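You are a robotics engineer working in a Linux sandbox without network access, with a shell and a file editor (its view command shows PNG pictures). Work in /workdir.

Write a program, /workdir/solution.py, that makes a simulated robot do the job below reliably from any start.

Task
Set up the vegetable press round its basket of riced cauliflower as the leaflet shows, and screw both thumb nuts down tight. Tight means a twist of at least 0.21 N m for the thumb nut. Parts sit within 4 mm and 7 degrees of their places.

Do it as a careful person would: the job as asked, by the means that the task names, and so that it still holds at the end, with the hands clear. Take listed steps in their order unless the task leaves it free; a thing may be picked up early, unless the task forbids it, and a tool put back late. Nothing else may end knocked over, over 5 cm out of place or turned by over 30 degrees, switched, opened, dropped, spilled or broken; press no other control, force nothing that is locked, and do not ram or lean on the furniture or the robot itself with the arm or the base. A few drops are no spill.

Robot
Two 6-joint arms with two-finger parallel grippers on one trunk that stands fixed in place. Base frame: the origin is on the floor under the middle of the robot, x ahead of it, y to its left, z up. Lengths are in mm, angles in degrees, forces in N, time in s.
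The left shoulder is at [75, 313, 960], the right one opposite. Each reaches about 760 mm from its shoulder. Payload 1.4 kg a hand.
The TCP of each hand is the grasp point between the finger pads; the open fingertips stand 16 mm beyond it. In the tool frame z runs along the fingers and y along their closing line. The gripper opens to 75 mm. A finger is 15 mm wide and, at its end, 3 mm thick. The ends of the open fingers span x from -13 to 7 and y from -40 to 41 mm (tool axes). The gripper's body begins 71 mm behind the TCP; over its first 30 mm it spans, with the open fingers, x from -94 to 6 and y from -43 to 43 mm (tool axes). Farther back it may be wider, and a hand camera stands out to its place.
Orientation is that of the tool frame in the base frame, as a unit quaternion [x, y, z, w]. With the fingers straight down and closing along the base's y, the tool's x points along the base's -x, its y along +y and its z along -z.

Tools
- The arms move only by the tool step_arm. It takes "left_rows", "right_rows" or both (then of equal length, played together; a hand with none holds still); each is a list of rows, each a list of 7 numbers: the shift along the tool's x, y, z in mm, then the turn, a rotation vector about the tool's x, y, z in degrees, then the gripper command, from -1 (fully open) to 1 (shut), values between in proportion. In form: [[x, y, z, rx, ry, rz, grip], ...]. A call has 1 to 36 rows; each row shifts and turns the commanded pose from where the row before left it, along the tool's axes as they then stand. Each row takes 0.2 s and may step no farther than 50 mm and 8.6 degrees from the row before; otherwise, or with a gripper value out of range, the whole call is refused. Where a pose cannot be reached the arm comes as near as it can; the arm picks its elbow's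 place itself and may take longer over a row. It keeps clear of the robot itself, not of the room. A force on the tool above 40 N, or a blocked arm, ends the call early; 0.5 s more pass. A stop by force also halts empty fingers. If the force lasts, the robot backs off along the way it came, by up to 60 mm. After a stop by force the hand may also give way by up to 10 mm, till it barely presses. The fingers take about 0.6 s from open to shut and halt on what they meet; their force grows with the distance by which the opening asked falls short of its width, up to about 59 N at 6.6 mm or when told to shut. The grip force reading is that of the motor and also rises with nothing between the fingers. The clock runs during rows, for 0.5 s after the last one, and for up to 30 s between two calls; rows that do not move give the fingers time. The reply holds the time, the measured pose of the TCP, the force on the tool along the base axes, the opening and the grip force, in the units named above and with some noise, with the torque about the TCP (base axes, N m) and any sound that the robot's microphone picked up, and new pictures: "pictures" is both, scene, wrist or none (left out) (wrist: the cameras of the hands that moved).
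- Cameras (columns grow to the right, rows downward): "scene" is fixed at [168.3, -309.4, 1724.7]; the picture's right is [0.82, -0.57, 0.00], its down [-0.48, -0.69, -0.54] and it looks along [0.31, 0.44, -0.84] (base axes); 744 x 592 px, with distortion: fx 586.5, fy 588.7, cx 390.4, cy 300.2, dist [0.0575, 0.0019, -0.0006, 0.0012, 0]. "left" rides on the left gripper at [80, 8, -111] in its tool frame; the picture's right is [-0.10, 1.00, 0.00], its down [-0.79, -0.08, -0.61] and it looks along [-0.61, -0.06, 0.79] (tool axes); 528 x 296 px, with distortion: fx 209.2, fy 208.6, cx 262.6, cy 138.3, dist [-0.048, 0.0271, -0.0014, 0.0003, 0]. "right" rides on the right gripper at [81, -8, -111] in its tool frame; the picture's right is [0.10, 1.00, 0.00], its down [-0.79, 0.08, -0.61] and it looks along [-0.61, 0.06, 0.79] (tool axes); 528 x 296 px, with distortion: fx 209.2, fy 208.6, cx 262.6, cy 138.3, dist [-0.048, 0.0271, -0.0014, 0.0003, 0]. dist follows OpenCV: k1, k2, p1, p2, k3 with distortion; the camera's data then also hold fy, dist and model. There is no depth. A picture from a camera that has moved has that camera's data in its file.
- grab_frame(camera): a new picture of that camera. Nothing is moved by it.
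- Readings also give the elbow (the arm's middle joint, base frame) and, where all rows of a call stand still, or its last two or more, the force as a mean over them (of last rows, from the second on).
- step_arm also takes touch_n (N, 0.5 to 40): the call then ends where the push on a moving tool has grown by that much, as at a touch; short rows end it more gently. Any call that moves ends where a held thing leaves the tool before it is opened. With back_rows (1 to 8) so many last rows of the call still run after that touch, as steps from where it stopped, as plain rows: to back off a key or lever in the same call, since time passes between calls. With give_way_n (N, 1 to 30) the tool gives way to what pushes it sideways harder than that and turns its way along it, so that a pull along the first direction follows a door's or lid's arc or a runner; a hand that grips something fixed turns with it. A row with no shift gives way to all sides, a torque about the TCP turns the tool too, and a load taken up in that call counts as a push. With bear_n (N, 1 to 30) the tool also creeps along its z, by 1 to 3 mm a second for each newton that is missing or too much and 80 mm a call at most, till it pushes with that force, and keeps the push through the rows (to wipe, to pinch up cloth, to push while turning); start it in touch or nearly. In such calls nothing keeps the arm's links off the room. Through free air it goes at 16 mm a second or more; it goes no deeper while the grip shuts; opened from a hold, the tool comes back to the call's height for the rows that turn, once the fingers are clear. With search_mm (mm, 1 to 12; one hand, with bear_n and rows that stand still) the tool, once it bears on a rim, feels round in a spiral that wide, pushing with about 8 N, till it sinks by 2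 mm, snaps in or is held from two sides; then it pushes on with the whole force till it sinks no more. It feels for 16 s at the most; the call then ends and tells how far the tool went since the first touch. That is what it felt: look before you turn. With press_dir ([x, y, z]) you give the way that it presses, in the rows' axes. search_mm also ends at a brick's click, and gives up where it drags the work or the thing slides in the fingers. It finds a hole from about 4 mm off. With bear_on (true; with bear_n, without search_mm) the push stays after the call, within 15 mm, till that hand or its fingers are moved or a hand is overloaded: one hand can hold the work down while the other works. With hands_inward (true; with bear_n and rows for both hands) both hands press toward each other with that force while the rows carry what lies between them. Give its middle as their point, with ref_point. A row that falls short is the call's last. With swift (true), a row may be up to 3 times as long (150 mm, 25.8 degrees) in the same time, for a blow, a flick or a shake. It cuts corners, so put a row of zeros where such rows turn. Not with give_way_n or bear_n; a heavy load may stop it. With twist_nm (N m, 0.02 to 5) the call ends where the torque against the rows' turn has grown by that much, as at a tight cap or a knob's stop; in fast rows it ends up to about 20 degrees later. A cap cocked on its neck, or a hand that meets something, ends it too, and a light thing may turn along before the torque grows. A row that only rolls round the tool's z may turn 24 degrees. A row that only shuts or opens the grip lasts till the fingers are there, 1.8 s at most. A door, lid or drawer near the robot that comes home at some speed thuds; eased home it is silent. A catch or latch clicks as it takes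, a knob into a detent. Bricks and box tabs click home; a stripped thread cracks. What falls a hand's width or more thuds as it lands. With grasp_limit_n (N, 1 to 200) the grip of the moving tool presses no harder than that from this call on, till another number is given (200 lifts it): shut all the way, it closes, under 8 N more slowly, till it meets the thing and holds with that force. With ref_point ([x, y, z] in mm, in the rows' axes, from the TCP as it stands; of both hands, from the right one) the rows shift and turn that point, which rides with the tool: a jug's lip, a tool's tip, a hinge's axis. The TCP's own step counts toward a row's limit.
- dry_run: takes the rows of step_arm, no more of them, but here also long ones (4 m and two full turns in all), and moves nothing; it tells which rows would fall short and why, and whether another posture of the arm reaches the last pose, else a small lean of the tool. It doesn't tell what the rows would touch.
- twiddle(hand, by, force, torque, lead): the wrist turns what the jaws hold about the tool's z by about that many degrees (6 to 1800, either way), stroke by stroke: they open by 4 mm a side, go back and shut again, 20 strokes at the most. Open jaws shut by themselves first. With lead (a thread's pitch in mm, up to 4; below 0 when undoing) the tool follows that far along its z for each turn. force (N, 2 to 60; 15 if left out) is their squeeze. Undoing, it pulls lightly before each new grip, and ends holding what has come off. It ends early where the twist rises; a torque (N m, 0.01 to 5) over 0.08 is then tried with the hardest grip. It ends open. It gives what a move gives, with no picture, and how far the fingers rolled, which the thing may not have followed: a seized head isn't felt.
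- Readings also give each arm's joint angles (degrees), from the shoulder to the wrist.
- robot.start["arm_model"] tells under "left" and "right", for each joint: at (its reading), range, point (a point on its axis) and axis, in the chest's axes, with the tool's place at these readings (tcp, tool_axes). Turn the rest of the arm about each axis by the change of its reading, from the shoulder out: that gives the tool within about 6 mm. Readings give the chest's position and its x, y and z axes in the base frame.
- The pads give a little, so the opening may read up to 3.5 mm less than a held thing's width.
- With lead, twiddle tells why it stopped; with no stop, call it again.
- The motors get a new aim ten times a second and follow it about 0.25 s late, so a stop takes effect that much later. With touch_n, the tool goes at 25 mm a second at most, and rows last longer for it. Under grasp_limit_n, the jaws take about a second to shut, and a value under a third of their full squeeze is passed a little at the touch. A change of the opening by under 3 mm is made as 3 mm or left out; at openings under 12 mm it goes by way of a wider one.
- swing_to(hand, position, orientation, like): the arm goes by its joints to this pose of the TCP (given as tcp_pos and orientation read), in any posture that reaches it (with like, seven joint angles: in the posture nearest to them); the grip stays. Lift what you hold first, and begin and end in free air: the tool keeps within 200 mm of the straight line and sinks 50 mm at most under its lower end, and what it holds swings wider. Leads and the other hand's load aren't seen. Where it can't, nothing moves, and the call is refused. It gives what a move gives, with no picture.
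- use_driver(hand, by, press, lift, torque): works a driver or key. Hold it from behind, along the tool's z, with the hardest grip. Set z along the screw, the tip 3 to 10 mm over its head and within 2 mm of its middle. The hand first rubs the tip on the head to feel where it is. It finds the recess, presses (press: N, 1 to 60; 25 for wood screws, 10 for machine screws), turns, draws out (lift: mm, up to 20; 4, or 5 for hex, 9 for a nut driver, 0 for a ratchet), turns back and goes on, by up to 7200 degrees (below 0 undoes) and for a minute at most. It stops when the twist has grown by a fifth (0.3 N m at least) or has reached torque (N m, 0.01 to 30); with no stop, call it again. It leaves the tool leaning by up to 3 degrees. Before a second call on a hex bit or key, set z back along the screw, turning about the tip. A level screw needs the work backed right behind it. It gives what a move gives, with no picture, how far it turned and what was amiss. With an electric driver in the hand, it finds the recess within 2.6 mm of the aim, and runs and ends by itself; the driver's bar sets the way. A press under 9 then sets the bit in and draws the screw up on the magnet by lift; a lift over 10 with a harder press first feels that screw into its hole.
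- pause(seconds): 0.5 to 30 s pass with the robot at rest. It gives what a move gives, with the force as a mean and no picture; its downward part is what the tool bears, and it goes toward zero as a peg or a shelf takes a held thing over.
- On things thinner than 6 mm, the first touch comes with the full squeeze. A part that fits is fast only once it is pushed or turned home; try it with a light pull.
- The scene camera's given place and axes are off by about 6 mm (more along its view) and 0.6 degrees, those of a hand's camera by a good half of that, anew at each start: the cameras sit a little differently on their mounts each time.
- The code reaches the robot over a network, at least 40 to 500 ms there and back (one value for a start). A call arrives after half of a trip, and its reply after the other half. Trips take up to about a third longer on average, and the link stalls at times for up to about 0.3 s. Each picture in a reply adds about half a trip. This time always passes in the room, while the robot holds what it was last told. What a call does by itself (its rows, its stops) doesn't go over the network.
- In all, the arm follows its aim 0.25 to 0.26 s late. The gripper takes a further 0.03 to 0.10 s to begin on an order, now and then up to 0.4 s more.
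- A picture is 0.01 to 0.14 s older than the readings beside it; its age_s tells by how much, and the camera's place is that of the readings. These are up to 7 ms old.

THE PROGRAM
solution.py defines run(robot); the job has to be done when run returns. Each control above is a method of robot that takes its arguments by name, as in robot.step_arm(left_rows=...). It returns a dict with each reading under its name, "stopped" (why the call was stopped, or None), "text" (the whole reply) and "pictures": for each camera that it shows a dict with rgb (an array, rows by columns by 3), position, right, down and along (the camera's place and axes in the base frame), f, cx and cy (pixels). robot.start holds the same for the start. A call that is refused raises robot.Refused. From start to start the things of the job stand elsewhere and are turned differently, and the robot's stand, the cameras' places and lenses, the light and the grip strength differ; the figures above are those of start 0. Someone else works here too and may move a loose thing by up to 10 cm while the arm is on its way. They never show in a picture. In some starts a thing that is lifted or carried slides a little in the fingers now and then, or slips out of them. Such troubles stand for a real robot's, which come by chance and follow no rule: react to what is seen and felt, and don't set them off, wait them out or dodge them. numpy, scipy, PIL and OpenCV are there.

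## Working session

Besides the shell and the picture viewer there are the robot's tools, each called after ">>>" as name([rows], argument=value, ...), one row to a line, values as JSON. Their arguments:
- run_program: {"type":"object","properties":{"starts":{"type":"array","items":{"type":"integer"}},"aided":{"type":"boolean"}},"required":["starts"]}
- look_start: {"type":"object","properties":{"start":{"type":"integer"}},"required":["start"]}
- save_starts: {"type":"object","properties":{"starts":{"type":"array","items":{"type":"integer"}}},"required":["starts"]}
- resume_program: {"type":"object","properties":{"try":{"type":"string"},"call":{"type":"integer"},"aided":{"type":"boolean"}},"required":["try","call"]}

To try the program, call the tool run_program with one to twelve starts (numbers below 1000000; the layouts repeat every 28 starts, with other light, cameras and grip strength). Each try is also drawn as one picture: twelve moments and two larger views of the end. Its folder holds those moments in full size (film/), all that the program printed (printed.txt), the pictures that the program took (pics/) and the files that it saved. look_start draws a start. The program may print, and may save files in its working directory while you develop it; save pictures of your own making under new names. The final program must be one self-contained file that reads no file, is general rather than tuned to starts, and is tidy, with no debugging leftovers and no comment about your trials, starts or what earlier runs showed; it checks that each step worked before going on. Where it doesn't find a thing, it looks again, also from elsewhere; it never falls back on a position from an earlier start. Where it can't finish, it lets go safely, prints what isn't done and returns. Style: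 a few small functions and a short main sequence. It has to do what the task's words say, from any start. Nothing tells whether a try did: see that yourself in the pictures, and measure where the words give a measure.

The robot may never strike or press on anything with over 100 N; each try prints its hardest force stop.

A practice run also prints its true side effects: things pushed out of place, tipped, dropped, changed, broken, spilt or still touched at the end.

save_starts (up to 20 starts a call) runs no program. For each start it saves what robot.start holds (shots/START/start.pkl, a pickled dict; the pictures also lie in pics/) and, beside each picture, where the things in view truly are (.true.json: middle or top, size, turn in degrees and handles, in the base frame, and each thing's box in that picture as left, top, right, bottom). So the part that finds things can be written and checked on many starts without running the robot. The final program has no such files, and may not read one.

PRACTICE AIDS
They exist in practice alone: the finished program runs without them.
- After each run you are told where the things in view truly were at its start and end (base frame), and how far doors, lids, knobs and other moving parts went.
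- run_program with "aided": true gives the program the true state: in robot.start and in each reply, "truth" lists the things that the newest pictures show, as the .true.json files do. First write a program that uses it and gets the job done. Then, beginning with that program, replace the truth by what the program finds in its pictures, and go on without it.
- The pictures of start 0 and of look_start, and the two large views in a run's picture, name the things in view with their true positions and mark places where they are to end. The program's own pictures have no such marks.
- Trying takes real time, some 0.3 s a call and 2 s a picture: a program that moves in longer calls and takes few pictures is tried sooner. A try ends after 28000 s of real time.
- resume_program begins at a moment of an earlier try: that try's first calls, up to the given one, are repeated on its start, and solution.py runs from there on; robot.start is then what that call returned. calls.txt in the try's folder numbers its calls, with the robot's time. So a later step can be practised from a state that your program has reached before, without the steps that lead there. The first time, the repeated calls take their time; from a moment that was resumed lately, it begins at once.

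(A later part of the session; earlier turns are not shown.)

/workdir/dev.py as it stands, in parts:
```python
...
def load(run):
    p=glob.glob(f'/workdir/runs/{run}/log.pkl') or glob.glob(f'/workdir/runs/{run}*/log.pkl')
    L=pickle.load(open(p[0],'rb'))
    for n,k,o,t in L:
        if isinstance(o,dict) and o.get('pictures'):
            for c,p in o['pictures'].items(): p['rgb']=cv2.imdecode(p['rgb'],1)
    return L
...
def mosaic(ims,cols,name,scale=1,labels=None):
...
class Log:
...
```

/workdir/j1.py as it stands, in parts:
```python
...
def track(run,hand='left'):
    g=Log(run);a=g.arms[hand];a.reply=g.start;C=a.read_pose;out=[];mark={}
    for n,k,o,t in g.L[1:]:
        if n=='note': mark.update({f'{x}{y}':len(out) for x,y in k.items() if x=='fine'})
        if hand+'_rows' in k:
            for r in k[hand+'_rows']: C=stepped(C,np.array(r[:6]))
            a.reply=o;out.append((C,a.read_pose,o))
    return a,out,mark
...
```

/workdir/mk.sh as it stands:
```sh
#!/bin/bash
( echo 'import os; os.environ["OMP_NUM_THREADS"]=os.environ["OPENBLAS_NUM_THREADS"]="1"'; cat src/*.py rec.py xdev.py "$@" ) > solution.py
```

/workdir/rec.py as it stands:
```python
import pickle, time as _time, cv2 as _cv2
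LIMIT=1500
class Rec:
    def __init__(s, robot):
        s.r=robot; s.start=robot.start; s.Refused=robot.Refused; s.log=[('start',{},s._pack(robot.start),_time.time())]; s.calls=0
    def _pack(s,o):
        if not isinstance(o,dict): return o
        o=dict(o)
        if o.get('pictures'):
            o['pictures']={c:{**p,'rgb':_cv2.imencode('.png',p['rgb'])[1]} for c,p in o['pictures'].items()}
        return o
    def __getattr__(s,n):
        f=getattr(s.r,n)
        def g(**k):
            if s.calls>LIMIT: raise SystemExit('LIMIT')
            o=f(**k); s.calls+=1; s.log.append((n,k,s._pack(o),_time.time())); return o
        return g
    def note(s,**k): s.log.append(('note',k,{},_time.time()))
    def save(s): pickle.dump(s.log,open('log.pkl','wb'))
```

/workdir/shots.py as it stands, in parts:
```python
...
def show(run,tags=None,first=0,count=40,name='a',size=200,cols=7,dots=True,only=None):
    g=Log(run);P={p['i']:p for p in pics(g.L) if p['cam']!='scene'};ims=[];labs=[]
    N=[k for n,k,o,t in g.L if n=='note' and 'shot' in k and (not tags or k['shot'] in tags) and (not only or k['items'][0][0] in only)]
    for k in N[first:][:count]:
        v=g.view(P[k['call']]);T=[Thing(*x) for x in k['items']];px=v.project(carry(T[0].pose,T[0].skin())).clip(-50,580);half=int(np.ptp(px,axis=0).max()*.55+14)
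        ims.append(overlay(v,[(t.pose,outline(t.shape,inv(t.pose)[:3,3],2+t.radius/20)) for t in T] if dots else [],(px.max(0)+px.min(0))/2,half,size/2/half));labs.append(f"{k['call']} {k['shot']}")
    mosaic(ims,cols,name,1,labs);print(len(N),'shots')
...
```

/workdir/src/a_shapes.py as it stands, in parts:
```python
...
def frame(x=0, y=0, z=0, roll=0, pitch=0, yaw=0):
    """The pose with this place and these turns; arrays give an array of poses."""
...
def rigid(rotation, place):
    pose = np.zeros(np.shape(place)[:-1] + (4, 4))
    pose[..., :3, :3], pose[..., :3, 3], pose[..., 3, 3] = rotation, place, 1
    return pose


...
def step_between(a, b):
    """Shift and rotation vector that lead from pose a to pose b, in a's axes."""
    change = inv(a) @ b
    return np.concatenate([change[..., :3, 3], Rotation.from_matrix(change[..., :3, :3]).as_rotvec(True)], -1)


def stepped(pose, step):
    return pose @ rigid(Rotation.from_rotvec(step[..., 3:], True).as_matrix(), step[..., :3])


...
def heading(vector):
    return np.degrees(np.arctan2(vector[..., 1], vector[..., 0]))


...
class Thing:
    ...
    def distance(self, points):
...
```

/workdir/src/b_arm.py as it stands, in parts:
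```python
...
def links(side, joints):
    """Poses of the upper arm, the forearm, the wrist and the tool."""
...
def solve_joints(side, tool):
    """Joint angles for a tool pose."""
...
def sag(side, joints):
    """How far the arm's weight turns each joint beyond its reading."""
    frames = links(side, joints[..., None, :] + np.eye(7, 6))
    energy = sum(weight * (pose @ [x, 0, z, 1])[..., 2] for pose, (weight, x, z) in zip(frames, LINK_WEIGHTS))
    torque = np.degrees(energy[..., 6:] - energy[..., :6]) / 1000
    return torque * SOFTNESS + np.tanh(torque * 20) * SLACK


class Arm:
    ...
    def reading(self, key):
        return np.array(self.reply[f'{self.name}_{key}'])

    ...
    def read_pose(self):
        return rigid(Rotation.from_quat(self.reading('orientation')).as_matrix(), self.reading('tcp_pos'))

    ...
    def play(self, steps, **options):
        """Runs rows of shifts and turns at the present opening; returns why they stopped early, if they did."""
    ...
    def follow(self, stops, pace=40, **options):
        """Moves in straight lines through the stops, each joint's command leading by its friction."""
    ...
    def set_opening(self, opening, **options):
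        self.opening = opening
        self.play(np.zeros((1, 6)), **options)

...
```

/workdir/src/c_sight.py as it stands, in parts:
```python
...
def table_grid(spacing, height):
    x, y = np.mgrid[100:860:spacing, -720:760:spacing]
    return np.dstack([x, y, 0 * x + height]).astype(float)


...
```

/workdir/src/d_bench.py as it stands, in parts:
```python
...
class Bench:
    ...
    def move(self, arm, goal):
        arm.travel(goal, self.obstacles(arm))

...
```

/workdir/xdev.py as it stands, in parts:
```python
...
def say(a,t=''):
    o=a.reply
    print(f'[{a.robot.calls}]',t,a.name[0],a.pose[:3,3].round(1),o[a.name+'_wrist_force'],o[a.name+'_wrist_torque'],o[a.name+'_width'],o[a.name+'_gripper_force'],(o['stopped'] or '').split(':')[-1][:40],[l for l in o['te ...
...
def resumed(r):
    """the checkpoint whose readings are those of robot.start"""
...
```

```bash
cd /workdir && for f in dev.py shots.py ed.py p1.py; do echo "#### $f"; cat $f; done; ls runs; ls runs/016_start1 runs/015_start1/ck; cat /tmp/f.py
```

```text
#### dev.py
import os; os.environ["OMP_NUM_THREADS"]=os.environ["OPENBLAS_NUM_THREADS"]="1"
import glob,pickle,json,time,sys
for _f in sorted(glob.glob('/workdir/src/*.py')): exec(compile(open(_f).read(),_f,'exec'))
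np.set_printoptions(suppress=True,linewidth=200,precision=2)
NAMES={'press base':'base','press basket':'basket','spring collar':'collar','parts board':'board','press leaflet':'leaflet'}
def true_things(lst):
    out=[]
    for t in lst:
        n=NAMES.get(t['name'],t['name'])
        T=frame(*t['centre'],yaw=t['yaw'],pitch=t['tilt'])@frame(z=-t['size'][2]/2)
        if n=='board': T=T@frame(yaw=90)
        if n=='leaflet': T=frame(*t['centre'][:2],740,yaw=t['yaw']+90)@frame(-95,pitch=31)
        if n in('base','board'): T[2,3]=740
        elif t['tilt']==0: T[2,3]=t['foot_top_z'][0]
        th=Thing(n,T);th.raw=t;out.append(th)
    return out
def layout(i):
    T={}
    for c in ('scene','left','right'):
        for t in json.load(open(f'/workdir/shots/{i%28}/pics/000_{c}.true.json'))['things']: T[(t['name'],tuple(t['centre']))]=t
    return true_things(T.values())
class Fake:
    def __init__(s,i): s.start=pickle.load(open(f'/workdir/shots/{i}/start.pkl','rb'))
def load(run):
    p=glob.glob(f'/workdir/runs/{run}/log.pkl') or glob.glob(f'/workdir/runs/{run}*/log.pkl')
    L=pickle.load(open(p[0],'rb'))
    for n,k,o,t in L:
        if isinstance(o,dict) and o.get('pictures'):
            for c,p in o['pictures'].items(): p['rgb']=cv2.imdecode(p['rgb'],1)
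    return L
def pics(L):
    out=[];last=L[0][2]
    for i,(n,k,o,t) in enumerate(L):
        if isinstance(o,dict) and 'left_tcp_pos' in o: last=o
        if isinstance(o,dict) and o.get('pictures'):
            for c,p in o['pictures'].items(): out.append(dict(p,cam=c,state=last,i=i,truth=o.get('truth')))
    return out
def mosaic(ims,cols,name,scale=1,labels=None):
    ims=[cv2.resize(np.ascontiguousarray(i),None,fx=scale,fy=scale,interpolation=cv2.INTER_CUBIC if scale>=1 else cv2.INTER_AREA) for i in ims]
    h=max(i.shape[0] for i in ims);w=max(i.shape[1] for i in ims)
    rows=-(-len(ims)//cols); M=np.zeros((rows*h,cols*w,3),np.uint8)
    for k,i in enumerate(ims):
        if labels is not None:
            cv2.putText(i,str(labels[k]),(3,13),0,.45,(0,0,0),3,cv2.LINE_AA);cv2.putText(i,str(labels[k]),(3,13),0,.45,(255,255,0),1,cv2.LINE_AA)
        M[k//cols*h:k//cols*h+i.shape[0],k%cols*w:k%cols*w+i.shape[1]]=i
    cv2.imwrite('/workdir/v/'+name+'.png',M[:,:,::-1])
def overlay(v,items,centre=None,half=None,s=3):
    """items: (pose in camera, edges)"""
    if centre is None: u=np.zeros(2,int);size=(528*s,210*s)
    else: u=np.round(centre).astype(int)-half;size=(int(2*half*s),)*2
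    im=cv2.warpAffine(v.picture['rgb'],np.array([[s,0,-u[0]*s],[0,s,-u[1]*s]],float),size,flags=cv2.INTER_CUBIC)
    for k,(P,E) in enumerate(items):
        for q in v.project(carry(P,E[:,:3])):
            if abs(q).max()<2000: cv2.circle(im,tuple(np.round((q-u)*s*16).astype(int).tolist()),12,[(0,255,255),(255,0,255),(255,255,0)][k%3],-1,cv2.LINE_AA,4)
    return im
cv2.setNumThreads(1)
class Log:
    def __init__(s,run):
        s.L=load(run);s.start=s.L[0][2] if s.L[0][2]['time']<5 else pickle.load(open(sorted(glob.glob(f'/workdir/runs/*_{run.split("_")[1]}/log.pkl'))[0],'rb'))[0][2];s.P=[p for p in pics(s.L) if p['cam']!='scene' and p['i']];s.arms={h:Arm(s,h) for h in('left','right')};s.n=int(run.split('start')[1]);s.arms['left'].other=s.arms['right'];s.arms['right'].other=s.arms['left']
        lag={h:0 for h in s.arms};q={h:a.joints[0] for h,a in s.arms.items()};s.lag=[]
        for n,k,o,t in s.L:
            if 'left_tcp_pos' in o:
                for h,a in s.arms.items():
                    if h+'_rows' in k: a.reply=o;j=solve_joints(a.side,a.read_pose)[0];lag[h]=np.clip(lag[h]+q[h]-j,-SLACK[0],SLACK[0]);q[h]=j
            s.lag.append(dict(lag))
    def view(s,p):
        a=s.arms[p['cam']];a.reply=a.other.reply=p['state'];a.lag[0]=s.lag[p['i']][p['cam']];return View(a,p)
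def runs(p): return sorted([os.path.basename(d) for d in glob.glob(f'/workdir/runs/{p}_*') if os.path.exists(d+'/log.pkl')])
_x=open('/workdir/xdev.py').read();exec(_x[_x.index('def restore'):_x.index('def resumed')])
def trace(run,first,last=None,hand=None):
    L=load(run)
    for i,(n,k,o,t) in list(enumerate(L))[first:last]:
        for h in ('left','right'):
            if (h+'_rows' in k or k.get('hand')==h) and hand in(None,h):
                print(i,h[0],len(k.get(h+'_rows',[])),*[f'{x}={y}' for x,y in k.items() if 'rows' not in x and x!='press_dir'],o[h+'_tcp_pos'],o[h+'_wrist_force'],o[h+'_width'],o['stopped'] or '')
#### shots.py
"""shots.py run [tags] [first] [count] : crops round the noted things"""
from dev import *
def show(run,tags=None,first=0,count=40,name='a',size=200,cols=7,dots=True,only=None):
    g=Log(run);P={p['i']:p for p in pics(g.L) if p['cam']!='scene'};ims=[];labs=[]
    N=[k for n,k,o,t in g.L if n=='note' and 'shot' in k and (not tags or k['shot'] in tags) and (not only or k['items'][0][0] in only)]
    for k in N[first:][:count]:
        v=g.view(P[k['call']]);T=[Thing(*x) for x in k['items']];px=v.project(carry(T[0].pose,T[0].skin())).clip(-50,580);half=int(np.ptp(px,axis=0).max()*.55+14)
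        ims.append(overlay(v,[(t.pose,outline(t.shape,inv(t.pose)[:3,3],2+t.radius/20)) for t in T] if dots else [],(px.max(0)+px.min(0))/2,half,size/2/half));labs.append(f"{k['call']} {k['shot']}")
    mosaic(ims,cols,name,1,labs);print(len(N),'shots')
if __name__=='__main__':
    a=sys.argv[1:]+[None]*4;show(a[0],a[1] and a[1].split(','),int(a[2] or 0),int(a[3] or 35))
#### ed.py
def sub(f,a,b):
    f=f if '.' in f else __import__('glob').glob(f'/workdir/src/{f}_*.py')[0]
    s=open(f).read(); assert s.count(a)==1,(f,a,s.count(a)); open(f,'w').write(s.replace(a,b))
def span(f,a,z,b):
    """replace from a up to (not including) z; z=None: to the end"""
    f=f if '.' in f else __import__('glob').glob(f'/workdir/src/{f}_*.py')[0]
    s=open(f).read(); assert s.count(a)==1,(f,a,s.count(a)); i=s.index(a); j=s.index(z,i+1) if z else len(s); open(f,'w').write(s[:i]+b+s[j:])
#### p1.py
from dev import *
for i in range(28):
    L=layout(i);b=Bench(Fake(i));b.base=L[0];b.boards=sorted([t for t in L if t.name=='board'],key=lambda t:-t.pose[1,3]);b.loose=[t for t in L if t.name in GRIPS]
    b.furniture+=[t for t in L if t.name=='leaflet']+[Thing('wall', b.boards[-1].pose @ frame(y=-390))]
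    s=f'{i:2d}';t0=time.time()
    for n,(mouth,seat) in SEATS.items():
        goals=sorted([b.base.pose@frame(x,0,seat) for x in ((95,-95) if n in('spring','collar','thumb nut') else (0,))],key=lambda g:-g[1,3])
        for part,goal in zip(sorted([t for t in b.loose if t.name==n],key=lambda t:-t.pose[1,3]),goals):
            H,c=holds(n);res=[];low=max(seat,mouth-30)
            for a in b.arms:
                r1=taking(b,a,part,H)[1];r2=placing(b,a,part,frame(z=low-seat)@goal,mouth-low+12,H)[1];r=r1+r2+c;k=r.argmin();res.append((r[k],a.name[0],180-lean(H[k]),r1.min(),r2.min()))
            r=min(res);s+=f" {n.split()[-1][:3]}:"+(f"{r[1]}{r[2]:.0f}/{r[0]:.1f}" if r[0]<99 else f"X({min(x[3] for x in res):.1f},{min(x[4] for x in res):.1f})")
            b.loose.remove(part);part.pose=goal;b.fitted.append(part)
    print(s,f'{time.time()-t0:.0f}s')
003_start22
004_start13
005_start13
006_start13
006_start2
006_start20
006_start7
007_start112
007_start113
007_start115
007_start117
007_start118
007_start119
007_start122
007_start125
007_start127
007_start128
007_start130
007_start136
008_start0
008_start16
008_start17
008_start9
009_start17
009_start9
010_start17
011_start8
012_start8
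013_start8
014_start8
015_start1
015_start2
015_start21
015_start27
016_start1
runs/015_start1/ck:
126.pkl
167.pkl
203.pkl
236.pkl
275.pkl
316.pkl
359.pkl
394.pkl
429.pkl
464.pkl
60.pkl
90.pkl

runs/016_start1:
calls.txt
ck
film
film.png
log.pkl
pics
printed.txt
solution.py
LAST='thumb nut'
```

```bash
cd /workdir && cat runs/016_start1/printed.txt | head -30; python3 -c "
from dev import *
L=load('016_start1')
for i,(n,k,o,t) in enumerate(L[:24]):
    if n=='step_arm' and ('bear_n' in k or 'touch_n' in k): print(i,{x:y for x,y in k.items() if 'rows' not in x}); print(o['text'])
"; cat shots/0/pics/000_scene.true.json | python3 -c "
import json,sys
d=json.load(sys.stdin)
print(d.keys())
for t in d['things']:
    if t['name'] in ('thumb nut','press base'): print(t)
for k in d:
    if k!='things': print(k,d[k])
"
```

```text
resumed 015_start1/ck/464.pkl 0.5
-70 75 30
[467] [ 0.2 -0.4  5.5] l [ 467.3  164.2 1003.8] [-3.0, 2.4, -2.5] [-0.02, -0.01, -0.05] 31.5 57.6  
[468] touch [ 0.6 -0.6  3.3] l [ 467.7  164.1 1001.6] [-0.3, -0.1, 1.3] [-0.01, 0.0, 0.0] 31.5 57.5  the force on the tool changed by as muc 
[470] search [2.5 1.2 2.5] l [ 468.   165.9 1000.5] [-0.5, -0.8, 7.8] [0.02, 0.12, -0.01] 31.5 57.6  ['the left tool went since the first touch: [0.0, -0.2, 0.1]']
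[472] turn [-3.8 -0.4  1.5] l [467.2 171.3 999.4] [-6.3, 1.5, 5.4] [0.02, -0.09, -0.01] 31.5 57.5  
[474]   pull [-3.2 -0.1  1.7] l [467.8 171.7 999.7] [-1.6, 1.4, 4.8] [0.04, -0.04, 0.0] 31.5 57.3  
[490]   shut [ 9.1 -8.4  7.1] l [ 473.   156.8 1004.8] [2.3, -1.0, -0.8] [-0.07, -0.09, -0.02] 12.9 58.5  
[491] turn [-17.   -3.8  -2. ] l [456.  168.2 995.7] [-3.4, -1.1, 5.2] [-0.03, -0.1, 0.0] 12.9 58.6  
[493]   pull [-17.   -4.7  -2. ] l [456.1 167.5 995.6] [-3.3, 0.2, 4.2] [-0.03, -0.02, 0.0] 12.9 58.4  
[506]   shut [-17.2  -3.   -2.3] l [446.3 162.2 995.4] [1.2, -1.2, -0.6] [0.0, 0.01, -0.02] 0.0 44.6  
[507] turn [-23.   -8.1 -45.5] l [450.1 164.1 952.2] [-5.9, 0.3, 1.1] [0.02, -0.11, 0.04] 0.0 44.4  
[509]   pull [-22.3  -8.2 -43.1] l [450.9 164.  954.5] [-2.2, 0.9, -0.8] [0.03, 0.0, 0.01] 0.0 44.4  
[531]   shut [-20.9  -8.8 -45.6] l [442.2 156.6 951.9] [1.4, -1.1, 0.7] [0.01, 0.0, -0.03] 0.0 41.1  
[532] turn [-35.3  -8.7 -77.9] l [439.  163.4 919.4] [-5.7, 1.6, 0.7] [-0.08, -0.14, 0.13] 0.0 40.9  
[534]   pull [-32.6  -8.8 -70.7] l [441.5 163.3 926.7] [-4.2, 0.6, -1.9] [0.04, -0.09, 0.07] 0.0 40.6  
[557]   shut [-19.2 -14.2 -61.2] l [441.1 152.1 935.5] [0.1, -0.9, 0.8] [0.04, -0.05, -0.01] 0.0 42.9  
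[558] turn [ -26.4  -15.6 -107.3] l [450.4 157.4 889.2] [-2.3, 0.3, 0.2] [0.02, 0.01, 0.05] 0.0 42.6  
[560]   pull [-25.5 -15.6 -97.2] l [451.4 157.4 899.2] [-1.1, 0.6, -0.3] [-0.03, -0.01, 0.02] 0.0 43.2  
[583]   shut [-63.5 -27.1 -60.6] l [397.5 140.9 936.3] [-8.3, -0.6, 11.2] [0.02, 0.11, 0.01] 0.0 39.2  
[584] turn [-45.8 -35.3 -60.8] l [429.5 137.1 936.3] [-2.3, 0.1, 4.1] [-0.04, 0.02, 0.05] 0.0 39.6  
[586]   pull [-46.5 -32.7 -59.6] l [429.3 139.2 937.5] [-2.4, 0.5, 0.6] [-0.04, 0.0, 0.0] 0.0 39.8  
[608]   shut [-59.1 -26.9 -62.5] l [403.4 138.7 934.9] [0.0, 1.5, 13.3] [0.14, -0.08, -0.03] 0.0 44.1  
CK 608 six
4 {'touch_n': 4}
time: 702.1
left_tcp_pos: [475.8, 157.5, 998.4]
left_orientation: [-0.422, 0.874, 0.093, 0.221]
left_wrist_force: [-0.3, -0.1, 1.3]
left_wrist_torque: [-0.01, 0.0, 0.0]
left_width: 31.5
left_gripper_force: 57.5
left_joint angles: [23.6, 33.8, 0.0, 56.2, 80.7, 116.3, 73.0]
left_elbow: [212.9, 233.2, 1179.2]
right_tcp_pos: [259.6, -307.2, 1050.3]
right_orientation: [-0.006, 0.989, -0.019, 0.149]
right_wrist_force: [0.3, 0.1, -0.5]
right_wrist_torque: [0.01, -0.02, 0.01]
right_width: 75.0
right_gripper_force: 0.1
right_joint angles: [-0.2, -19.3, 0.0, 103.7, 78.4, 92.0, -1.2]
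right_elbow: [-7.1, -300.1, 1209.0]
left joints allow a turn about the tool's z of: [200.0, -40.0]
chest position: [0.2, 0.0, 959.9]
chest axes: [[1.0, 0.0, 0.0], [0.0, 1.0, 0.0], [0.0, 0.0, 1.0]]
stopped in row 4 (left hand): the force on the tool changed by as much as was asked; the commanded pose now lies on the row's line, as far along as the tool got
7 {'bear_n': 5, 'search_mm': 3, 'press_dir': [0.4829798598812228, -0.006022682866188635, 0.8756107481296741]}
time: 720.4
left_tcp_pos: [476.2, 158.9, 997.6]
left_orientation: [-0.417, 0.87, 0.077, 0.251]
left_wrist_force: [-0.5, -0.8, 7.8]
left_mean force: [-0.96, -0.32, 6.07]
left_wrist_torque: [0.02, 0.12, -0.01]
left_width: 31.5
left_gripper_force: 57.6
left_joint angles: [24.0, 29.0, 0.0, 64.7, 73.2, 117.8, 71.9]
left_elbow: [195.0, 239.9, 1191.0]
right_tcp_pos: [259.6, -307.2, 1050.3]
right_orientation: [-0.006, 0.989, -0.019, 0.149]
right_wrist_force: [0.3, -0.4, -0.4]
right_mean force: [-0.04, 0.13, 0.08]
right_wrist_torque: [-0.02, 0.02, -0.01]
right_width: 75.0
right_gripper_force: 0.1
right_joint angles: [-0.2, -19.3, 0.0, 103.7, 78.4, 92.0, -1.2]
right_elbow: [-7.1, -300.1, 1209.0]
left joints allow a turn about the tool's z of: [200.0, -40.0]
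the left tool went since the first touch: [0.0, -0.2, 0.1]
chest position: [0.1, -0.1, 959.9]
chest axes: [[1.0, 0.0, 0.0002], [0.0, 1.0, 0.0001], [-0.0002, -0.0001, 1.0]]
10 {'bear_n': 5, 'press_dir': [0.5183320215389831, 0.04504797908380583, 0.8539921516195428]}
time: 725.6
left_tcp_pos: [476.8, 165.7, 998.7]
left_orientation: [0.683, 0.669, -0.222, 0.194]
left_wrist_force: [-6.3, 1.5, 5.4]
left_wrist_torque: [0.02, -0.09, -0.01]
left_width: 31.5
left_gripper_force: 57.5
left_joint angles: [10.3, 37.9, 0.0, 50.6, 87.5, 55.9, -79.7]
left_elbow: [238.9, 266.9, 1168.0]
left hand out of reach, approached as far as the arm can: row 18 (row 18: joint 4 at its end (1 is at the shoulder); short by 0.0 mm and 1.0 degrees)
right_tcp_pos: [259.6, -307.1, 1050.3]
right_orientation: [-0.006, 0.989, -0.019, 0.149]
right_wrist_force: [-0.5, -0.2, 0.6]
right_wrist_torque: [-0.03, 0.0, -0.02]
right_width: 75.0
right_gripper_force: 0.0
right_joint angles: [-0.2, -19.3, 0.0, 103.7, 78.4, 92.0, -1.2]
right_elbow: [-7.1, -300.1, 1209.0]
left joints allow a turn about the tool's z of: [30.0, 0.0]
chest position: [0.1, 0.0, 959.9]
chest axes: [[1.0, 0.0, 0.0001], [0.0, 1.0, 0.0], [-0.0001, 0.0, 1.0]]
dict_keys(['time_s', 'things'])
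{'name': 'press base', 'centre': [419.0, 266.0, 857.0], 'size': [250.0, 160.0, 235.0], 'yaw': -178.0, 'tilt': 0, 'foot_top_z': [740.0, 975.0], 'box': [261, 202, 412, 367]}
{'name': 'thumb nut', 'centre': [449.0, 414.0, 758.0], 'size': [31.0, 31.0, 21.0], 'yaw': -84.0, 'tilt': 0, 'foot_top_z': [748.0, 769.0], 'box': [303, 235, 320, 251]}
{'name': 'thumb nut', 'centre': [376.0, 60.0, 754.0], 'size': [31.0, 31.0, 21.0], 'yaw': 141.0, 'tilt': 46, 'foot_top_z': [731.0, 777.0]}
time_s 0.0
```

```bash
cd /workdir && python3 -c "
from shots import *
show('015_start1',['help','near','over','lift','pre'],only=['thumb nut'],size=330,cols=4,dots=False)"
```

```text
7 shots
```

View /workdir/v/a.png

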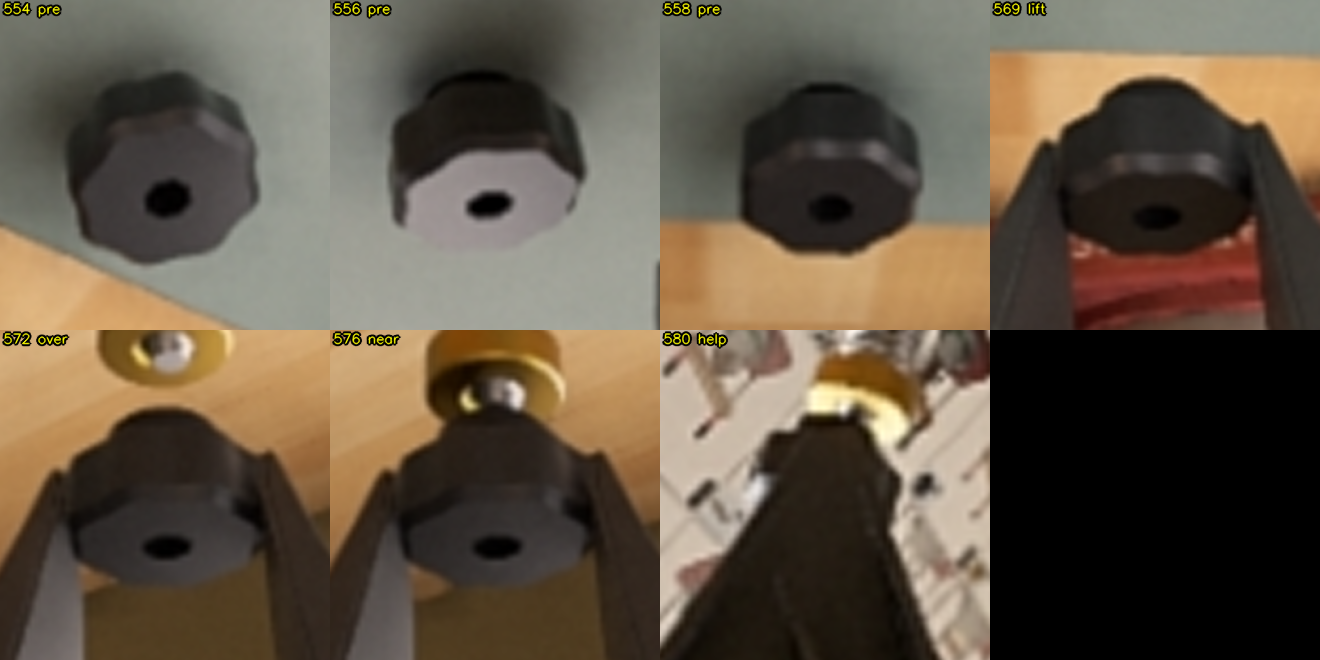

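```bash
cd /workdir && python3 -c "
from dev import *
g=Log('016_start1')
ims=[p['rgb'][20:190,170:370] for p in g.P[:8]]
mosaic(ims,4,'a',1.8,[p['i'] for p in g.P[:8]])"; cat runs/016_start1/calls.txt | sed -n 460,480p
```

```text
460 687.8 s step_arm
461 688.5 s step_arm
462 689.4 s step_arm
463 692.5 s step_arm
464 693.2 s step_arm
465 696.3 s step_arm
466 700.1 s step_arm
467 700.8 s step_arm
468 702.1 s step_arm
469 702.9 s step_arm
470 720.4 s step_arm
471 721.2 s step_arm
472 725.6 s step_arm
473 726.3 s step_arm
474 727.4 s step_arm
475 728.1 s step_arm
476 729.1 s step_arm
477 729.9 s step_arm
478 730.7 s step_arm
479 731.4 s step_arm
480 732.2 s step_arm
```

View /workdir/v/a.png

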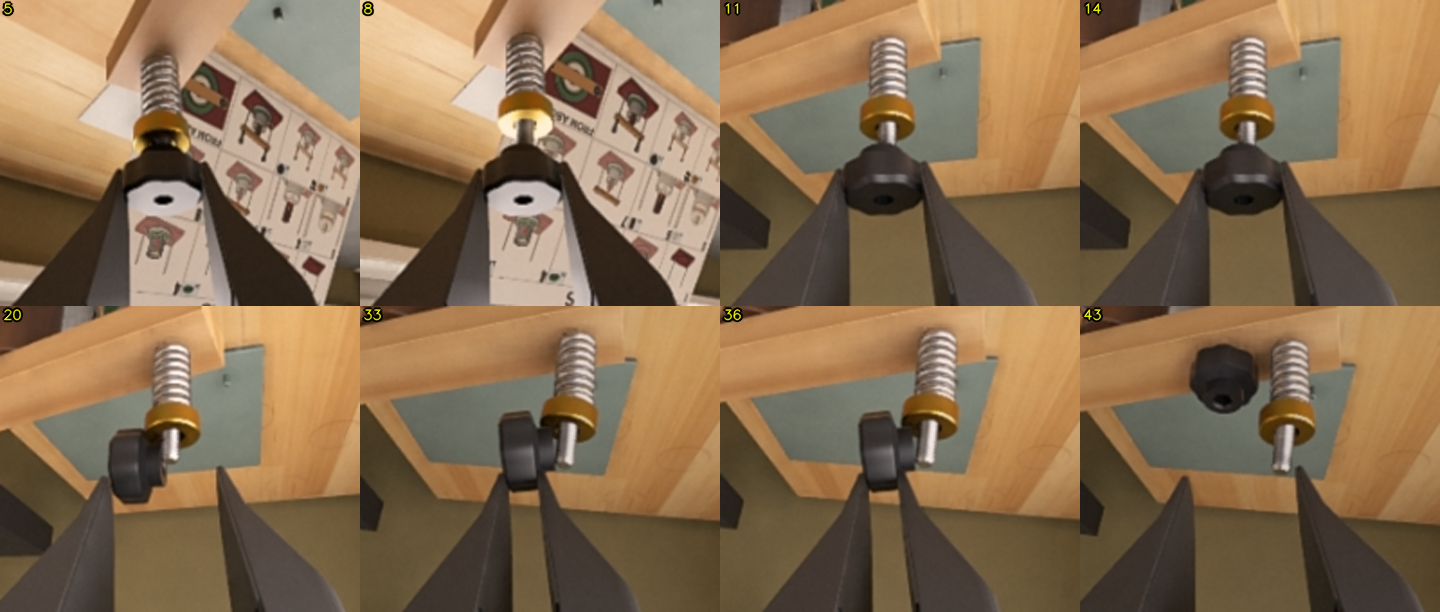

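```bash
cd /workdir && cat j1.py j2.py
```

```text
from dev import *
def track(run,hand='left'):
    g=Log(run);a=g.arms[hand];a.reply=g.start;C=a.read_pose;out=[];mark={}
    for n,k,o,t in g.L[1:]:
        if n=='note': mark.update({f'{x}{y}':len(out) for x,y in k.items() if x=='fine'})
        if hand+'_rows' in k:
            for r in k[hand+'_rows']: C=stepped(C,np.array(r[:6]))
            a.reply=o;out.append((C,a.read_pose,o))
    return a,out,mark
def plot(series,name,h=150,w=1400):
    im=np.full((h*len(series),w,3),255,np.uint8)
    for k,ss in enumerate(series):
        lo,hi=min(s.min() for s in ss),max(s.max() for s in ss)
        for s,c in zip(ss,[(200,0,0),(0,0,200),(0,150,0)]):
            p=np.c_[np.linspace(5,w-5,len(s)),k*h+h-5-(s-lo)/(hi-lo+1e-9)*(h-10)].astype(np.int32);cv2.polylines(im,[p],False,c,1,cv2.LINE_AA)
            for q in p: cv2.circle(im,tuple(q.tolist()),2,c,-1)
        cv2.putText(im,f'{lo:.2f}..{hi:.2f}',(5,k*h+14),0,.45,(0,0,0));cv2.line(im,(0,k*h),(w,k*h),(150,150,150))
    cv2.imwrite(f'v/{name}.png',im)
if __name__=='__main__':
    a,out,m=track(sys.argv[1]);o=out[m['fine1']-7:]
    qc=solve_joints(1,np.array([c for c,_,_ in o]));qm=solve_joints(1,np.array([c for _,c,_ in o]))
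    print(m,(qc-qm).mean(0))
    plot([[qc[:,j]-qc[:,j].mean(),qm[:,j]-qm[:,j].mean()] for j in range(6)],'a')
from j1 import *
S=[]
for run in ('009_start9','009_start17'):
    g=Log(run);V=[g.view(p) for p in g.P];v0=V[0]
    cam=v0.camera;ray=cam[:3,:3]@[0,-.35,1];X=cam[:3,3]+ray*(745-cam[2,3])/ray[2]
    pred=np.array([v.project(carry(inv(v.camera),X[None]))[0] for v in V]);pred-=pred[0]
    crop=lambda v:np.ascontiguousarray(v.lab[10:100,150:380,0]);meas=[]
    for v in V:
        _,W=cv2.findTransformECC(crop(v0),crop(v),np.eye(2,3,dtype=np.float32),cv2.MOTION_TRANSLATION);meas.append(W[:,2])
    meas=np.array(meas);S+=[[pred[:,k],meas[:,k]] for k in (0,1)]
    a,out,m=track(run);o=out[1:33];qc=solve_joints(1,np.array([c for c,_,_ in o]));qm=solve_joints(1,np.array([c for _,c,_ in o]))
    print(np.round((qm-qc[0])*100).astype(int).T)
plot(S,'a',h=130,w=900)
```

```bash
cd /workdir && cat > k1.py <<'E'
from j1 import *
def jac(side,q):
    T=links(side,q)[-1];S=step_between(T,links(side,q+np.eye(6)*.01)[-1])*100
    return np.c_[S[:,:3]@T[:3,:3].T/1000*57.296,S[:,3:]@T[:3,:3].T]   # rows: joints
for run,hand in (('015_start1','left'),('015_start2','right'),('008_start0','left'),('008_start16','right'),('009_start9','left')):
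    a,out,m=track(run,hand)
    n=next((i for i,o in enumerate(out) if o[2]['stopped'] or 'out of reach' in o[2]['text']),len(out));out=out[:n]
    C=np.array([c for c,_,_ in out]);qm=solve_joints(a.side,np.array([c for _,c,_ in out]))
    tau=np.array([-jac(a.side,q)@np.r_[o[hand+'_wrist_force'],o[hand+'_wrist_torque']] for q,(_,_,o) in zip(qm,out)])
    from scipy.optimize import least_squares
    def res(p):
        qc=solve_joints(a.side,stepped(C[0],p[:6])@inv(C[0])@C)
        return (qc-qm-tau*p[6:12]-p[12:18]*(sag(a.side,qm)!=99)).ravel()
    s=least_squares(lambda p:np.r_[res(p),p[12:]*.3],np.zeros(18),loss='soft_l1',f_scale=.2)
    print(run,hand,n,'off',s.x[:6],'K',57.3/s.x[6:12],'bias',s.x[12:],'rms',res(s.x).reshape(-1,6).std(0),'tau',tau.std(0))
E
python3 k1.py
```

```text
015_start1 left 58 off [ 0.33  0.15  3.35 -0.11  0.57  0.16] K [ 139.69  126.28   82.23 -176.33   74.16   22.41] bias [-0.    0.47  0.2  -0.18  0.12 -0.12] rms [0.28 0.67 0.33 0.32 0.41 0.38] tau [0.18 0.38 0.53 0.35 0.11 0.06]
015_start2 right 69 off [-2.27 -1.05 -8.54  0.16  0.26  0.35] K [   78.16   148.82    59.21 -2862.99    28.63    15.87] bias [ 0.    0.8  -2.65  1.78 -0.62 -0.2 ] rms [0.42 1.13 1.46 0.91 0.54 0.46] tau [0.2  0.65 0.66 0.45 0.09 0.08]
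008_start0 left 145 off [ 1.25 -0.25  2.2   0.14  0.69  0.12] K [   573.54   -272.98     75.63   -112.92 -24141.88     18.76] bias [-0.    0.54  0.21 -0.14 -0.19  0.12] rms [0.2  0.39 0.49 0.4  0.28 0.22] tau [0.23 0.34 0.5  0.32 0.09 0.04]
008_start16 right 30 off [ 1.65  1.14  0.74 -0.37 -0.05  0.29] K [238.   -42.89  44.55 -84.46 -46.8   10.56] bias [ 0.   -0.31  0.42 -0.06 -0.25  0.16] rms [0.25 0.37 0.43 0.54 0.46 0.45] tau [0.18 0.21 0.5  0.33 0.11 0.06]
009_start9 left 40 off [ 1.79 -0.21 -0.56  0.28  0.34 -0.11] K [-475.07  242.89  230.83  149.54   60.18  -41.25] bias [-0.    0.05  0.01  0.11  0.03  0.12] rms [0.08 0.3  0.31 0.23 0.17 0.12] tau [0.18 0.33 0.56 0.4  0.07 0.03]
```

```bash
cd /workdir && cat > x10.py <<'E'
def main(r):
    b=resumed(r);a=b.arms[1];out=[]
    G=table_grid(20,745).reshape(-1,3);G=G[(abs(norm(G[:,:2]-[60,-300],axis=1)-400)<60)&(G[:,0]>300)&(G[:,1]>-420)]
    p=G[np.min([t.distance(G) for t in b.things+b.furniture],0).argmax()];print(p)
    h=heading(p-a.root[:3,3])
    for tilt,yaw in ((0,0),(40,0),(35,60),(35,-60)):
        T=frame(p[0],p[1],762,pitch=180-tilt,yaw=h+yaw)
        try: b.move(a,frame(z=30)@T)
        except Failed as e: print(e);continue
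        a.set_opening(0);a.follow([T],pace=5);d=-a.read_pose[2,:3];seq=[(0,a.reply)];z=0
        for k in range(14):
            if a.play([np.r_[d*1.5,0,0,0]]*2+[np.zeros(6)]*3): break
            z+=3;seq.append((z,a.reply))
            if a.reading('wrist_force')[2]>22: break
        say(a,str(z))
        while z>0: a.play([np.r_[-d*1.5,0,0,0]]*2+[np.zeros(6)]*3);z-=3;seq.append((z,a.reply))
        out.append((d,seq));a.follow([frame(z=40)@T])
    pickle.dump(out,open('k.pkl','wb'))
E
./mk.sh x10.py
```

```text
(no output)
```

>>> resume_program(try="015_start1", call=60)

```text
start 1: the program ran to its end; ended at 264 s after 90 calls; force stops 0; side effects: none; picture: runs/017_start1/film.png
truly, at the start (base frame, mm): press base middle [387.0, 136.0, 857.0], turned -163.0 degrees; drip pan middle [418.0, 478.0, 760.0], turned -83.0 degrees; drain grid middle [197.0, 507.0, 760.0], turned 146.0 degrees; press basket middle [521.0, -193.0, 785.0], turned -73.0 degrees; press plate middle [351.0, -166.0, 765.0], turned -84.0 degrees; pusher block middle [247.0, 306.0, 778.0], turned -83.0 degrees; cross bar middle [383.0, -334.0, 755.0], turned -88.0 degrees; spring middle [459.0, 305.0, 766.0], turned 94.0 degrees; spring collar middle [394.0, 299.0, 752.0], turned 45.0 degrees; spring middle [642.0, -45.0, 758.0], turned 20.0 degrees; spring collar middle [435.0, -22.0, 750.0], turned 90.0 degrees; thumb nut middle [327.0, 311.0, 758.0], turned -83.0 degrees; thumb nut middle [269.0, -48.0, 758.0], turned 10.0 degrees; parts board middle [345.0, 414.0, 751.0], turned -83.0 degrees; parts board middle [416.0, -165.0, 751.0], turned -84.0 degrees; press leaflet middle [620.0, 486.0, 873.0], turned -82.0 degrees
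truly, at the end (base frame, mm): press base middle [387.0, 136.0, 857.0], turned -163.0 degrees; drip pan middle [418.0, 478.0, 760.0], turned -83.0 degrees; drain grid middle [197.0, 507.0, 760.0], turned 146.0 degrees; press basket middle [521.0, -193.0, 785.0], turned -73.0 degrees; press plate middle [351.0, -166.0, 765.0], turned -84.0 degrees; pusher block middle [247.0, 306.0, 778.0], turned -83.0 degrees; cross bar middle [383.0, -334.0, 755.0], turned -88.0 degrees; spring middle [459.0, 305.0, 766.0], turned 94.0 degrees; spring collar middle [394.0, 299.0, 752.0], turned 45.0 degrees; spring middle [642.0, -45.0, 758.0], turned 20.0 degrees; spring collar middle [435.0, -22.0, 750.0], turned 90.0 degrees; thumb nut middle [327.0, 311.0, 758.0], turned -83.0 degrees; thumb nut middle [269.0, -48.0, 758.0], turned 10.0 degrees; parts board middle [416.0, -165.0, 751.0], turned -84.0 degrees; parts board middle [345.0, 414.0, 751.0], turned -83.0 degrees
resumed 015_start1/ck/60.pkl 0.6
[ 500. -360.  745.]
[77] 42 r [ 501.8 -363.4  755.6] [-3.3, -0.4, 15.2] [0.03, 0.0, -0.01] 0.0 45.3  
[106] 33 r [ 501.9 -360.5  756. ] [-14.7, 3.0, 22.6] [0.07, 0.22, -0.02] 0.0 44.4  
no free way for the right arm
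[135] 42 r [ 496.5 -362.   755.7] [-10.5, 6.0, 21.6] [0.06, 0.08, -0.03] 0.0 44.8
```

```bash
cd /workdir && cat > k2.py <<'E'
from dev import *
def jac(side,q):
    T=links(side,q)[-1];S=step_between(T,links(side,q+np.eye(6)*.01)[-1])*100
    return np.c_[S[:,:3]@T[:3,:3].T/1000*57.296,S[:,3:]@T[:3,:3].T]
P=lambda o:rigid(Rotation.from_quat(o['right_orientation']).as_matrix(),np.array(o['right_tcp_pos']))
for d,seq in pickle.load(open('runs/017_start1/k.pkl','rb')):
    T0=P(seq[0][1]);print(solve_joints(-1,T0))
    for z,o in seq[::2]:
        qm=solve_joints(-1,P(o));qc=solve_joints(-1,T0@frame(*d*z));F=np.array(o['right_mean force'])
        print(z,(P(o)-T0)[:3,3].round(1),F.round(1),'dq',(qc-qm).round(1),'tau',(-jac(-1,qm)@np.r_[F,o['right_wrist_torque']]).round(1))
E
python3 k2.py
```

```text
[-8.3  61.44 62.65 54.7  92.32 -0.18]Traceback (most recent call last):
  File "/workdir/k2.py", line 9, in <module>
    qm=solve_joints(-1,P(o));qc=solve_joints(-1,T0@frame(*d*z));F=np.array(o['right_mean force'])
                                                                           ~^^^^^^^^^^^^^^^^^^^^
KeyError: 'right_mean force'
```

```bash
cd /workdir && sed -i "s/o\['right_mean force'\]/o.get('right_mean force',o['right_wrist_force'])/" k2.py && python3 k2.py
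```

```text
[-8.3  61.44 62.65 54.7  92.32 -0.18]
0 [0. 0. 0.] [-0.2 -0.5  1.1] dq [0. 0. 0. 0. 0. 0.] tau [ 0.2  0.4  0.1 -0.1 -0.1  0. ]
6 [ 2.1  0.2 -2.8] [ 0.6 -0.7  4.1] dq [-0.   0.3  0.2 -0.1  0.  -0. ] tau [ 0.3  1.9  1.  -0.  -0.1  0. ]
12 [ 2.2  0.4 -3.2] [-0.5 -0.6  4.1] dq [-0.1  0.9  0.4 -0.9  0.   0. ] tau [ 0.3  1.6  0.6 -0.3 -0.1  0.1]
18 [ 2.2  0.4 -3.5] [-1.7 -0.2  5.5] dq [-0.1  1.5  0.6 -1.6  0.   0. ] tau [ 0.2  2.   0.6 -0.6 -0.1  0. ]
24 [ 2.1  0.5 -4. ] [-0.7 -0.4  7. ] dq [-0.1  2.2  0.6 -2.3  0.   0. ] tau [ 0.2  2.8  1.1 -0.5 -0.1  0. ]
30 [ 2.   0.4 -4.5] [-3.4  0.1  9.7] dq [-0.1  2.8  0.6 -3.   0.   0. ] tau [ 0.2  3.4  0.7 -1.2 -0.1  0. ]
36 [ 2.4  0.2 -4.7] [-2.3  0.  12.4] dq [-0.1  3.3  1.1 -4.1  0.   0.1] tau [ 0.1  4.8  1.7 -1.  -0.1  0.1]
42 [ 2.5  0.3 -5.2] [-3.9  0.1 15.4] dq [-0.1  3.9  1.2 -4.8  0.  -0.1] tau [ 0.3  5.8  1.8 -1.5 -0.2  0. ]
36 [ 2.6  0.8 -4.8] [-4.1  0.7 11.3] dq [-0.1  3.1  1.4 -4.3  0.  -0. ] tau [-0.1  4.1  0.9 -1.4 -0.   0.1]
30 [ 2.2  0.  -4.3] [-1.7  0.  11.8] dq [-0.   2.5  1.3 -3.6  0.  -0. ] tau [ 0.1  4.8  1.9 -0.8 -0.1  0.1]
24 [ 2.4  0.3 -3.9] [ 0.7  0.  10.9] dq [-0.1  2.   1.  -2.7  0.   0. ] tau [-0.   4.9  2.5 -0.2 -0.   0. ]
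18 [ 2.4  0.2 -3.5] [0.5 0.1 8.4] dq [-0.1  1.3  1.  -1.9  0.  -0. ] tau [-0.1  3.8  1.9 -0.2  0.   0. ]
12 [ 2.4 -0.1 -3.1] [0.6 0.3 6.4] dq [-0.   0.7  0.8 -1.2  0.  -0. ] tau [-0.2  3.   1.5 -0.   0.   0. ]
6 [ 2.4  0.1 -2.6] [ 1.4 -0.1  4. ] dq [-0.   0.1  0.6 -0.4  0.  -0. ] tau [-0.1  2.1  1.3  0.2  0.   0. ]
0 [ 2.3  0.  -2.1] [ 2.8 -0.1  2.3] dq [-0.  -0.4  0.4  0.4  0.  -0. ] tau [-0.1  1.6  1.4  0.6  0.  -0. ]
[ -7.76  34.75 122.   -19.71  92.26  -0.27]
0 [0. 0. 0.] [0.7 0.5 0.8] dq [0. 0. 0. 0. 0. 0.] tau [-0.2  0.4  0.4  0.2  0.1 -0.1]
6 [-0.1 -0.2 -7. ] [-0.  -0.3  0.7] dq [ 0.  -0.2 -0.   0.2  0.   0. ] tau [ 0.1  0.3  0.2  0.1 -0.   0. ]
12 [-0.4 -0.3 -9.8] [-2.7  0.6  4.2] dq [ 0.1  0.5  0.  -0.6  0.   0. ] tau [-0.1  1.2 -0.  -0.1  0.   0. ]
18 [ -0.5  -0.5 -10.4] [-6.8  0.9 10.6] dq [ 0.1  1.5 -0.3 -1.1  0.1  0.1] tau [ 0.1  3.1  0.  -0.1 -0.1 -0. ]
24 [ -0.3  -0.6 -11.1] [-10.3   1.4  15.5] dq [ 0.   2.5 -0.2 -2.1 -0.1  0.1] tau [ 0.1  4.5 -0.1 -0.2 -0.1 -0. ]
30 [ -0.5  -0.7 -11.8] [-13.8   1.9  20.2] dq [ 0.1  3.5 -0.4 -3.   0.1  0.2] tau [ 0.1  5.8 -0.4 -0.4 -0.1  0. ]
30 [ -0.4  -0.8 -11.8] [-14.7   2.   22.8] dq [ 0.1  3.5 -0.4 -2.8 -0.   0.1] tau [ 0.1  6.7 -0.  -0.2 -0.1  0. ]
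24 [ -0.2  -0.3 -11.3] [-11.7   2.3  18.6] dq [ 0.1  2.4 -0.3 -1.9  0.1  0.1] tau [-0.2  5.5  0.  -0.1  0.  -0. ]
18 [ -0.3  -0.9 -10.6] [-8.4  0.7 13.9] dq [ 0.1  1.4 -0.3 -0.9 -0.   0.1] tau [ 0.3  4.2  0.2 -0.  -0.2  0. ]
12 [ -0.2  -0.7 -10.1] [-5.1 -0.2  9.3] dq [ 0.1  0.4 -0.3  0.2 -0.1  0.1] tau [ 0.4  2.9  0.4  0.1 -0.2  0.1]
6 [-0.1 -0.6 -9.3] [-0.8  0.4  2.9] dq [ 0.  -0.6 -0.3  1.2 -0.1  0.1] tau [-0.1  1.1  0.4  0.2  0.  -0.1]
0 [-0.1 -0.2 -8.9] [ 0.6 -0.4  0.4] dq [-0.  -1.6 -0.4  2.3 -0.1  0. ] tau [ 0.2  0.3  0.4  0.2 -0.1 -0. ]
[ -0.64  43.5   99.61  20.13 124.1   62.14]
0 [0. 0. 0.] [-0.8 -1.   0.5] dq [0. 0. 0. 0. 0. 0.] tau [ 0.5  0.1 -0.1 -0.1 -0.1  0. ]
6 [-0.8  0.  -2.1] [-2.1  0.3  2.8] dq [-0.   0.6  0.1 -0.8 -0.  -0.1] tau [ 0.   0.8 -0.1 -0.3 -0.1  0. ]
12 [-0.6  0.1 -2.7] [-3.3  0.6  6.1] dq [-0.1  1.3  0.2 -1.6 -0.2  0. ] tau [-0.   1.9  0.2 -0.5 -0.3  0.1]
18 [-0.7 -0.5 -3.1] [-4.7  1.6  8.4] dq [-0.2  2.   0.3 -2.5 -0.8  0.3] tau [-0.3  2.6  0.1 -0.7 -0.3  0.2]
24 [-1.  -1.6 -3.5] [-5.2  2.2 12. ] dq [-0.4  2.7  0.4 -3.3 -1.7  0.5] tau [-0.6  3.9  0.7 -0.7 -0.5  0.2]
30 [-1.  -1.7 -3.9] [-7.1  3.  15.3] dq [-0.5  3.5  0.3 -3.9 -2.   0.8] tau [-0.8  4.9  0.8 -1.  -0.6  0.3]
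36 [-1.  -1.2 -4.4] [-8.6  4.3 18.7] dq [-0.9  4.   0.7 -5.1 -2.8  1.1] tau [-1.3  6.1  1.  -1.2 -0.7  0.3]
42 [-0.9 -1.3 -5.2] [-10.3   5.5  22. ] dq [-1.   4.7  0.9 -6.2 -3.   1.5] tau [-1.7  7.1  1.1 -1.5 -0.8  0.4]
36 [-0.4 -1.2 -4.6] [-7.9  3.8 17.4] dq [-1.   3.7  1.1 -5.4 -3.2  1.5] tau [-1.2  5.6  0.9 -1.1 -0.7  0.3]
30 [-0.3 -1.2 -4.1] [-6.   3.8 16.4] dq [-1.   2.9  1.2 -4.6 -3.2  1.5] tau [-1.3  5.6  1.4 -0.8 -0.5  0.3]
24 [-0.6 -1.  -3.7] [-4.5  3.7 13.8] dq [-1.1  2.1  1.1 -3.7 -3.2  1.5] tau [-1.3  4.9  1.5 -0.5 -0.4  0.2]
18 [-0.4 -0.9 -3. ] [-2.9  2.3 10.8] dq [-1.1  1.3  1.1 -2.9 -3.2  1.4] tau [-0.9  3.9  1.3 -0.3 -0.4  0.2]
12 [-0.3 -0.8 -2.5] [-1.8  2.1  7.5] dq [-1.1  0.5  1.  -2.  -3.2  1.3] tau [-0.8  2.8  1.  -0.1 -0.3  0.1]
6 [-0.5 -0.7 -2.1] [-0.5  1.1  4.8] dq [-1.1 -0.2  0.7 -0.9 -3.1  1. ] tau [-0.5  1.9  0.9  0.1 -0.2  0.1]
0 [-0.5 -1.1 -1.5] [0.1 0.5 2.5] dq [-0.8 -0.9  0.5 -0.1 -2.7  1. ] tau [-0.3  1.1  0.6  0.1 -0.1  0. ]
```

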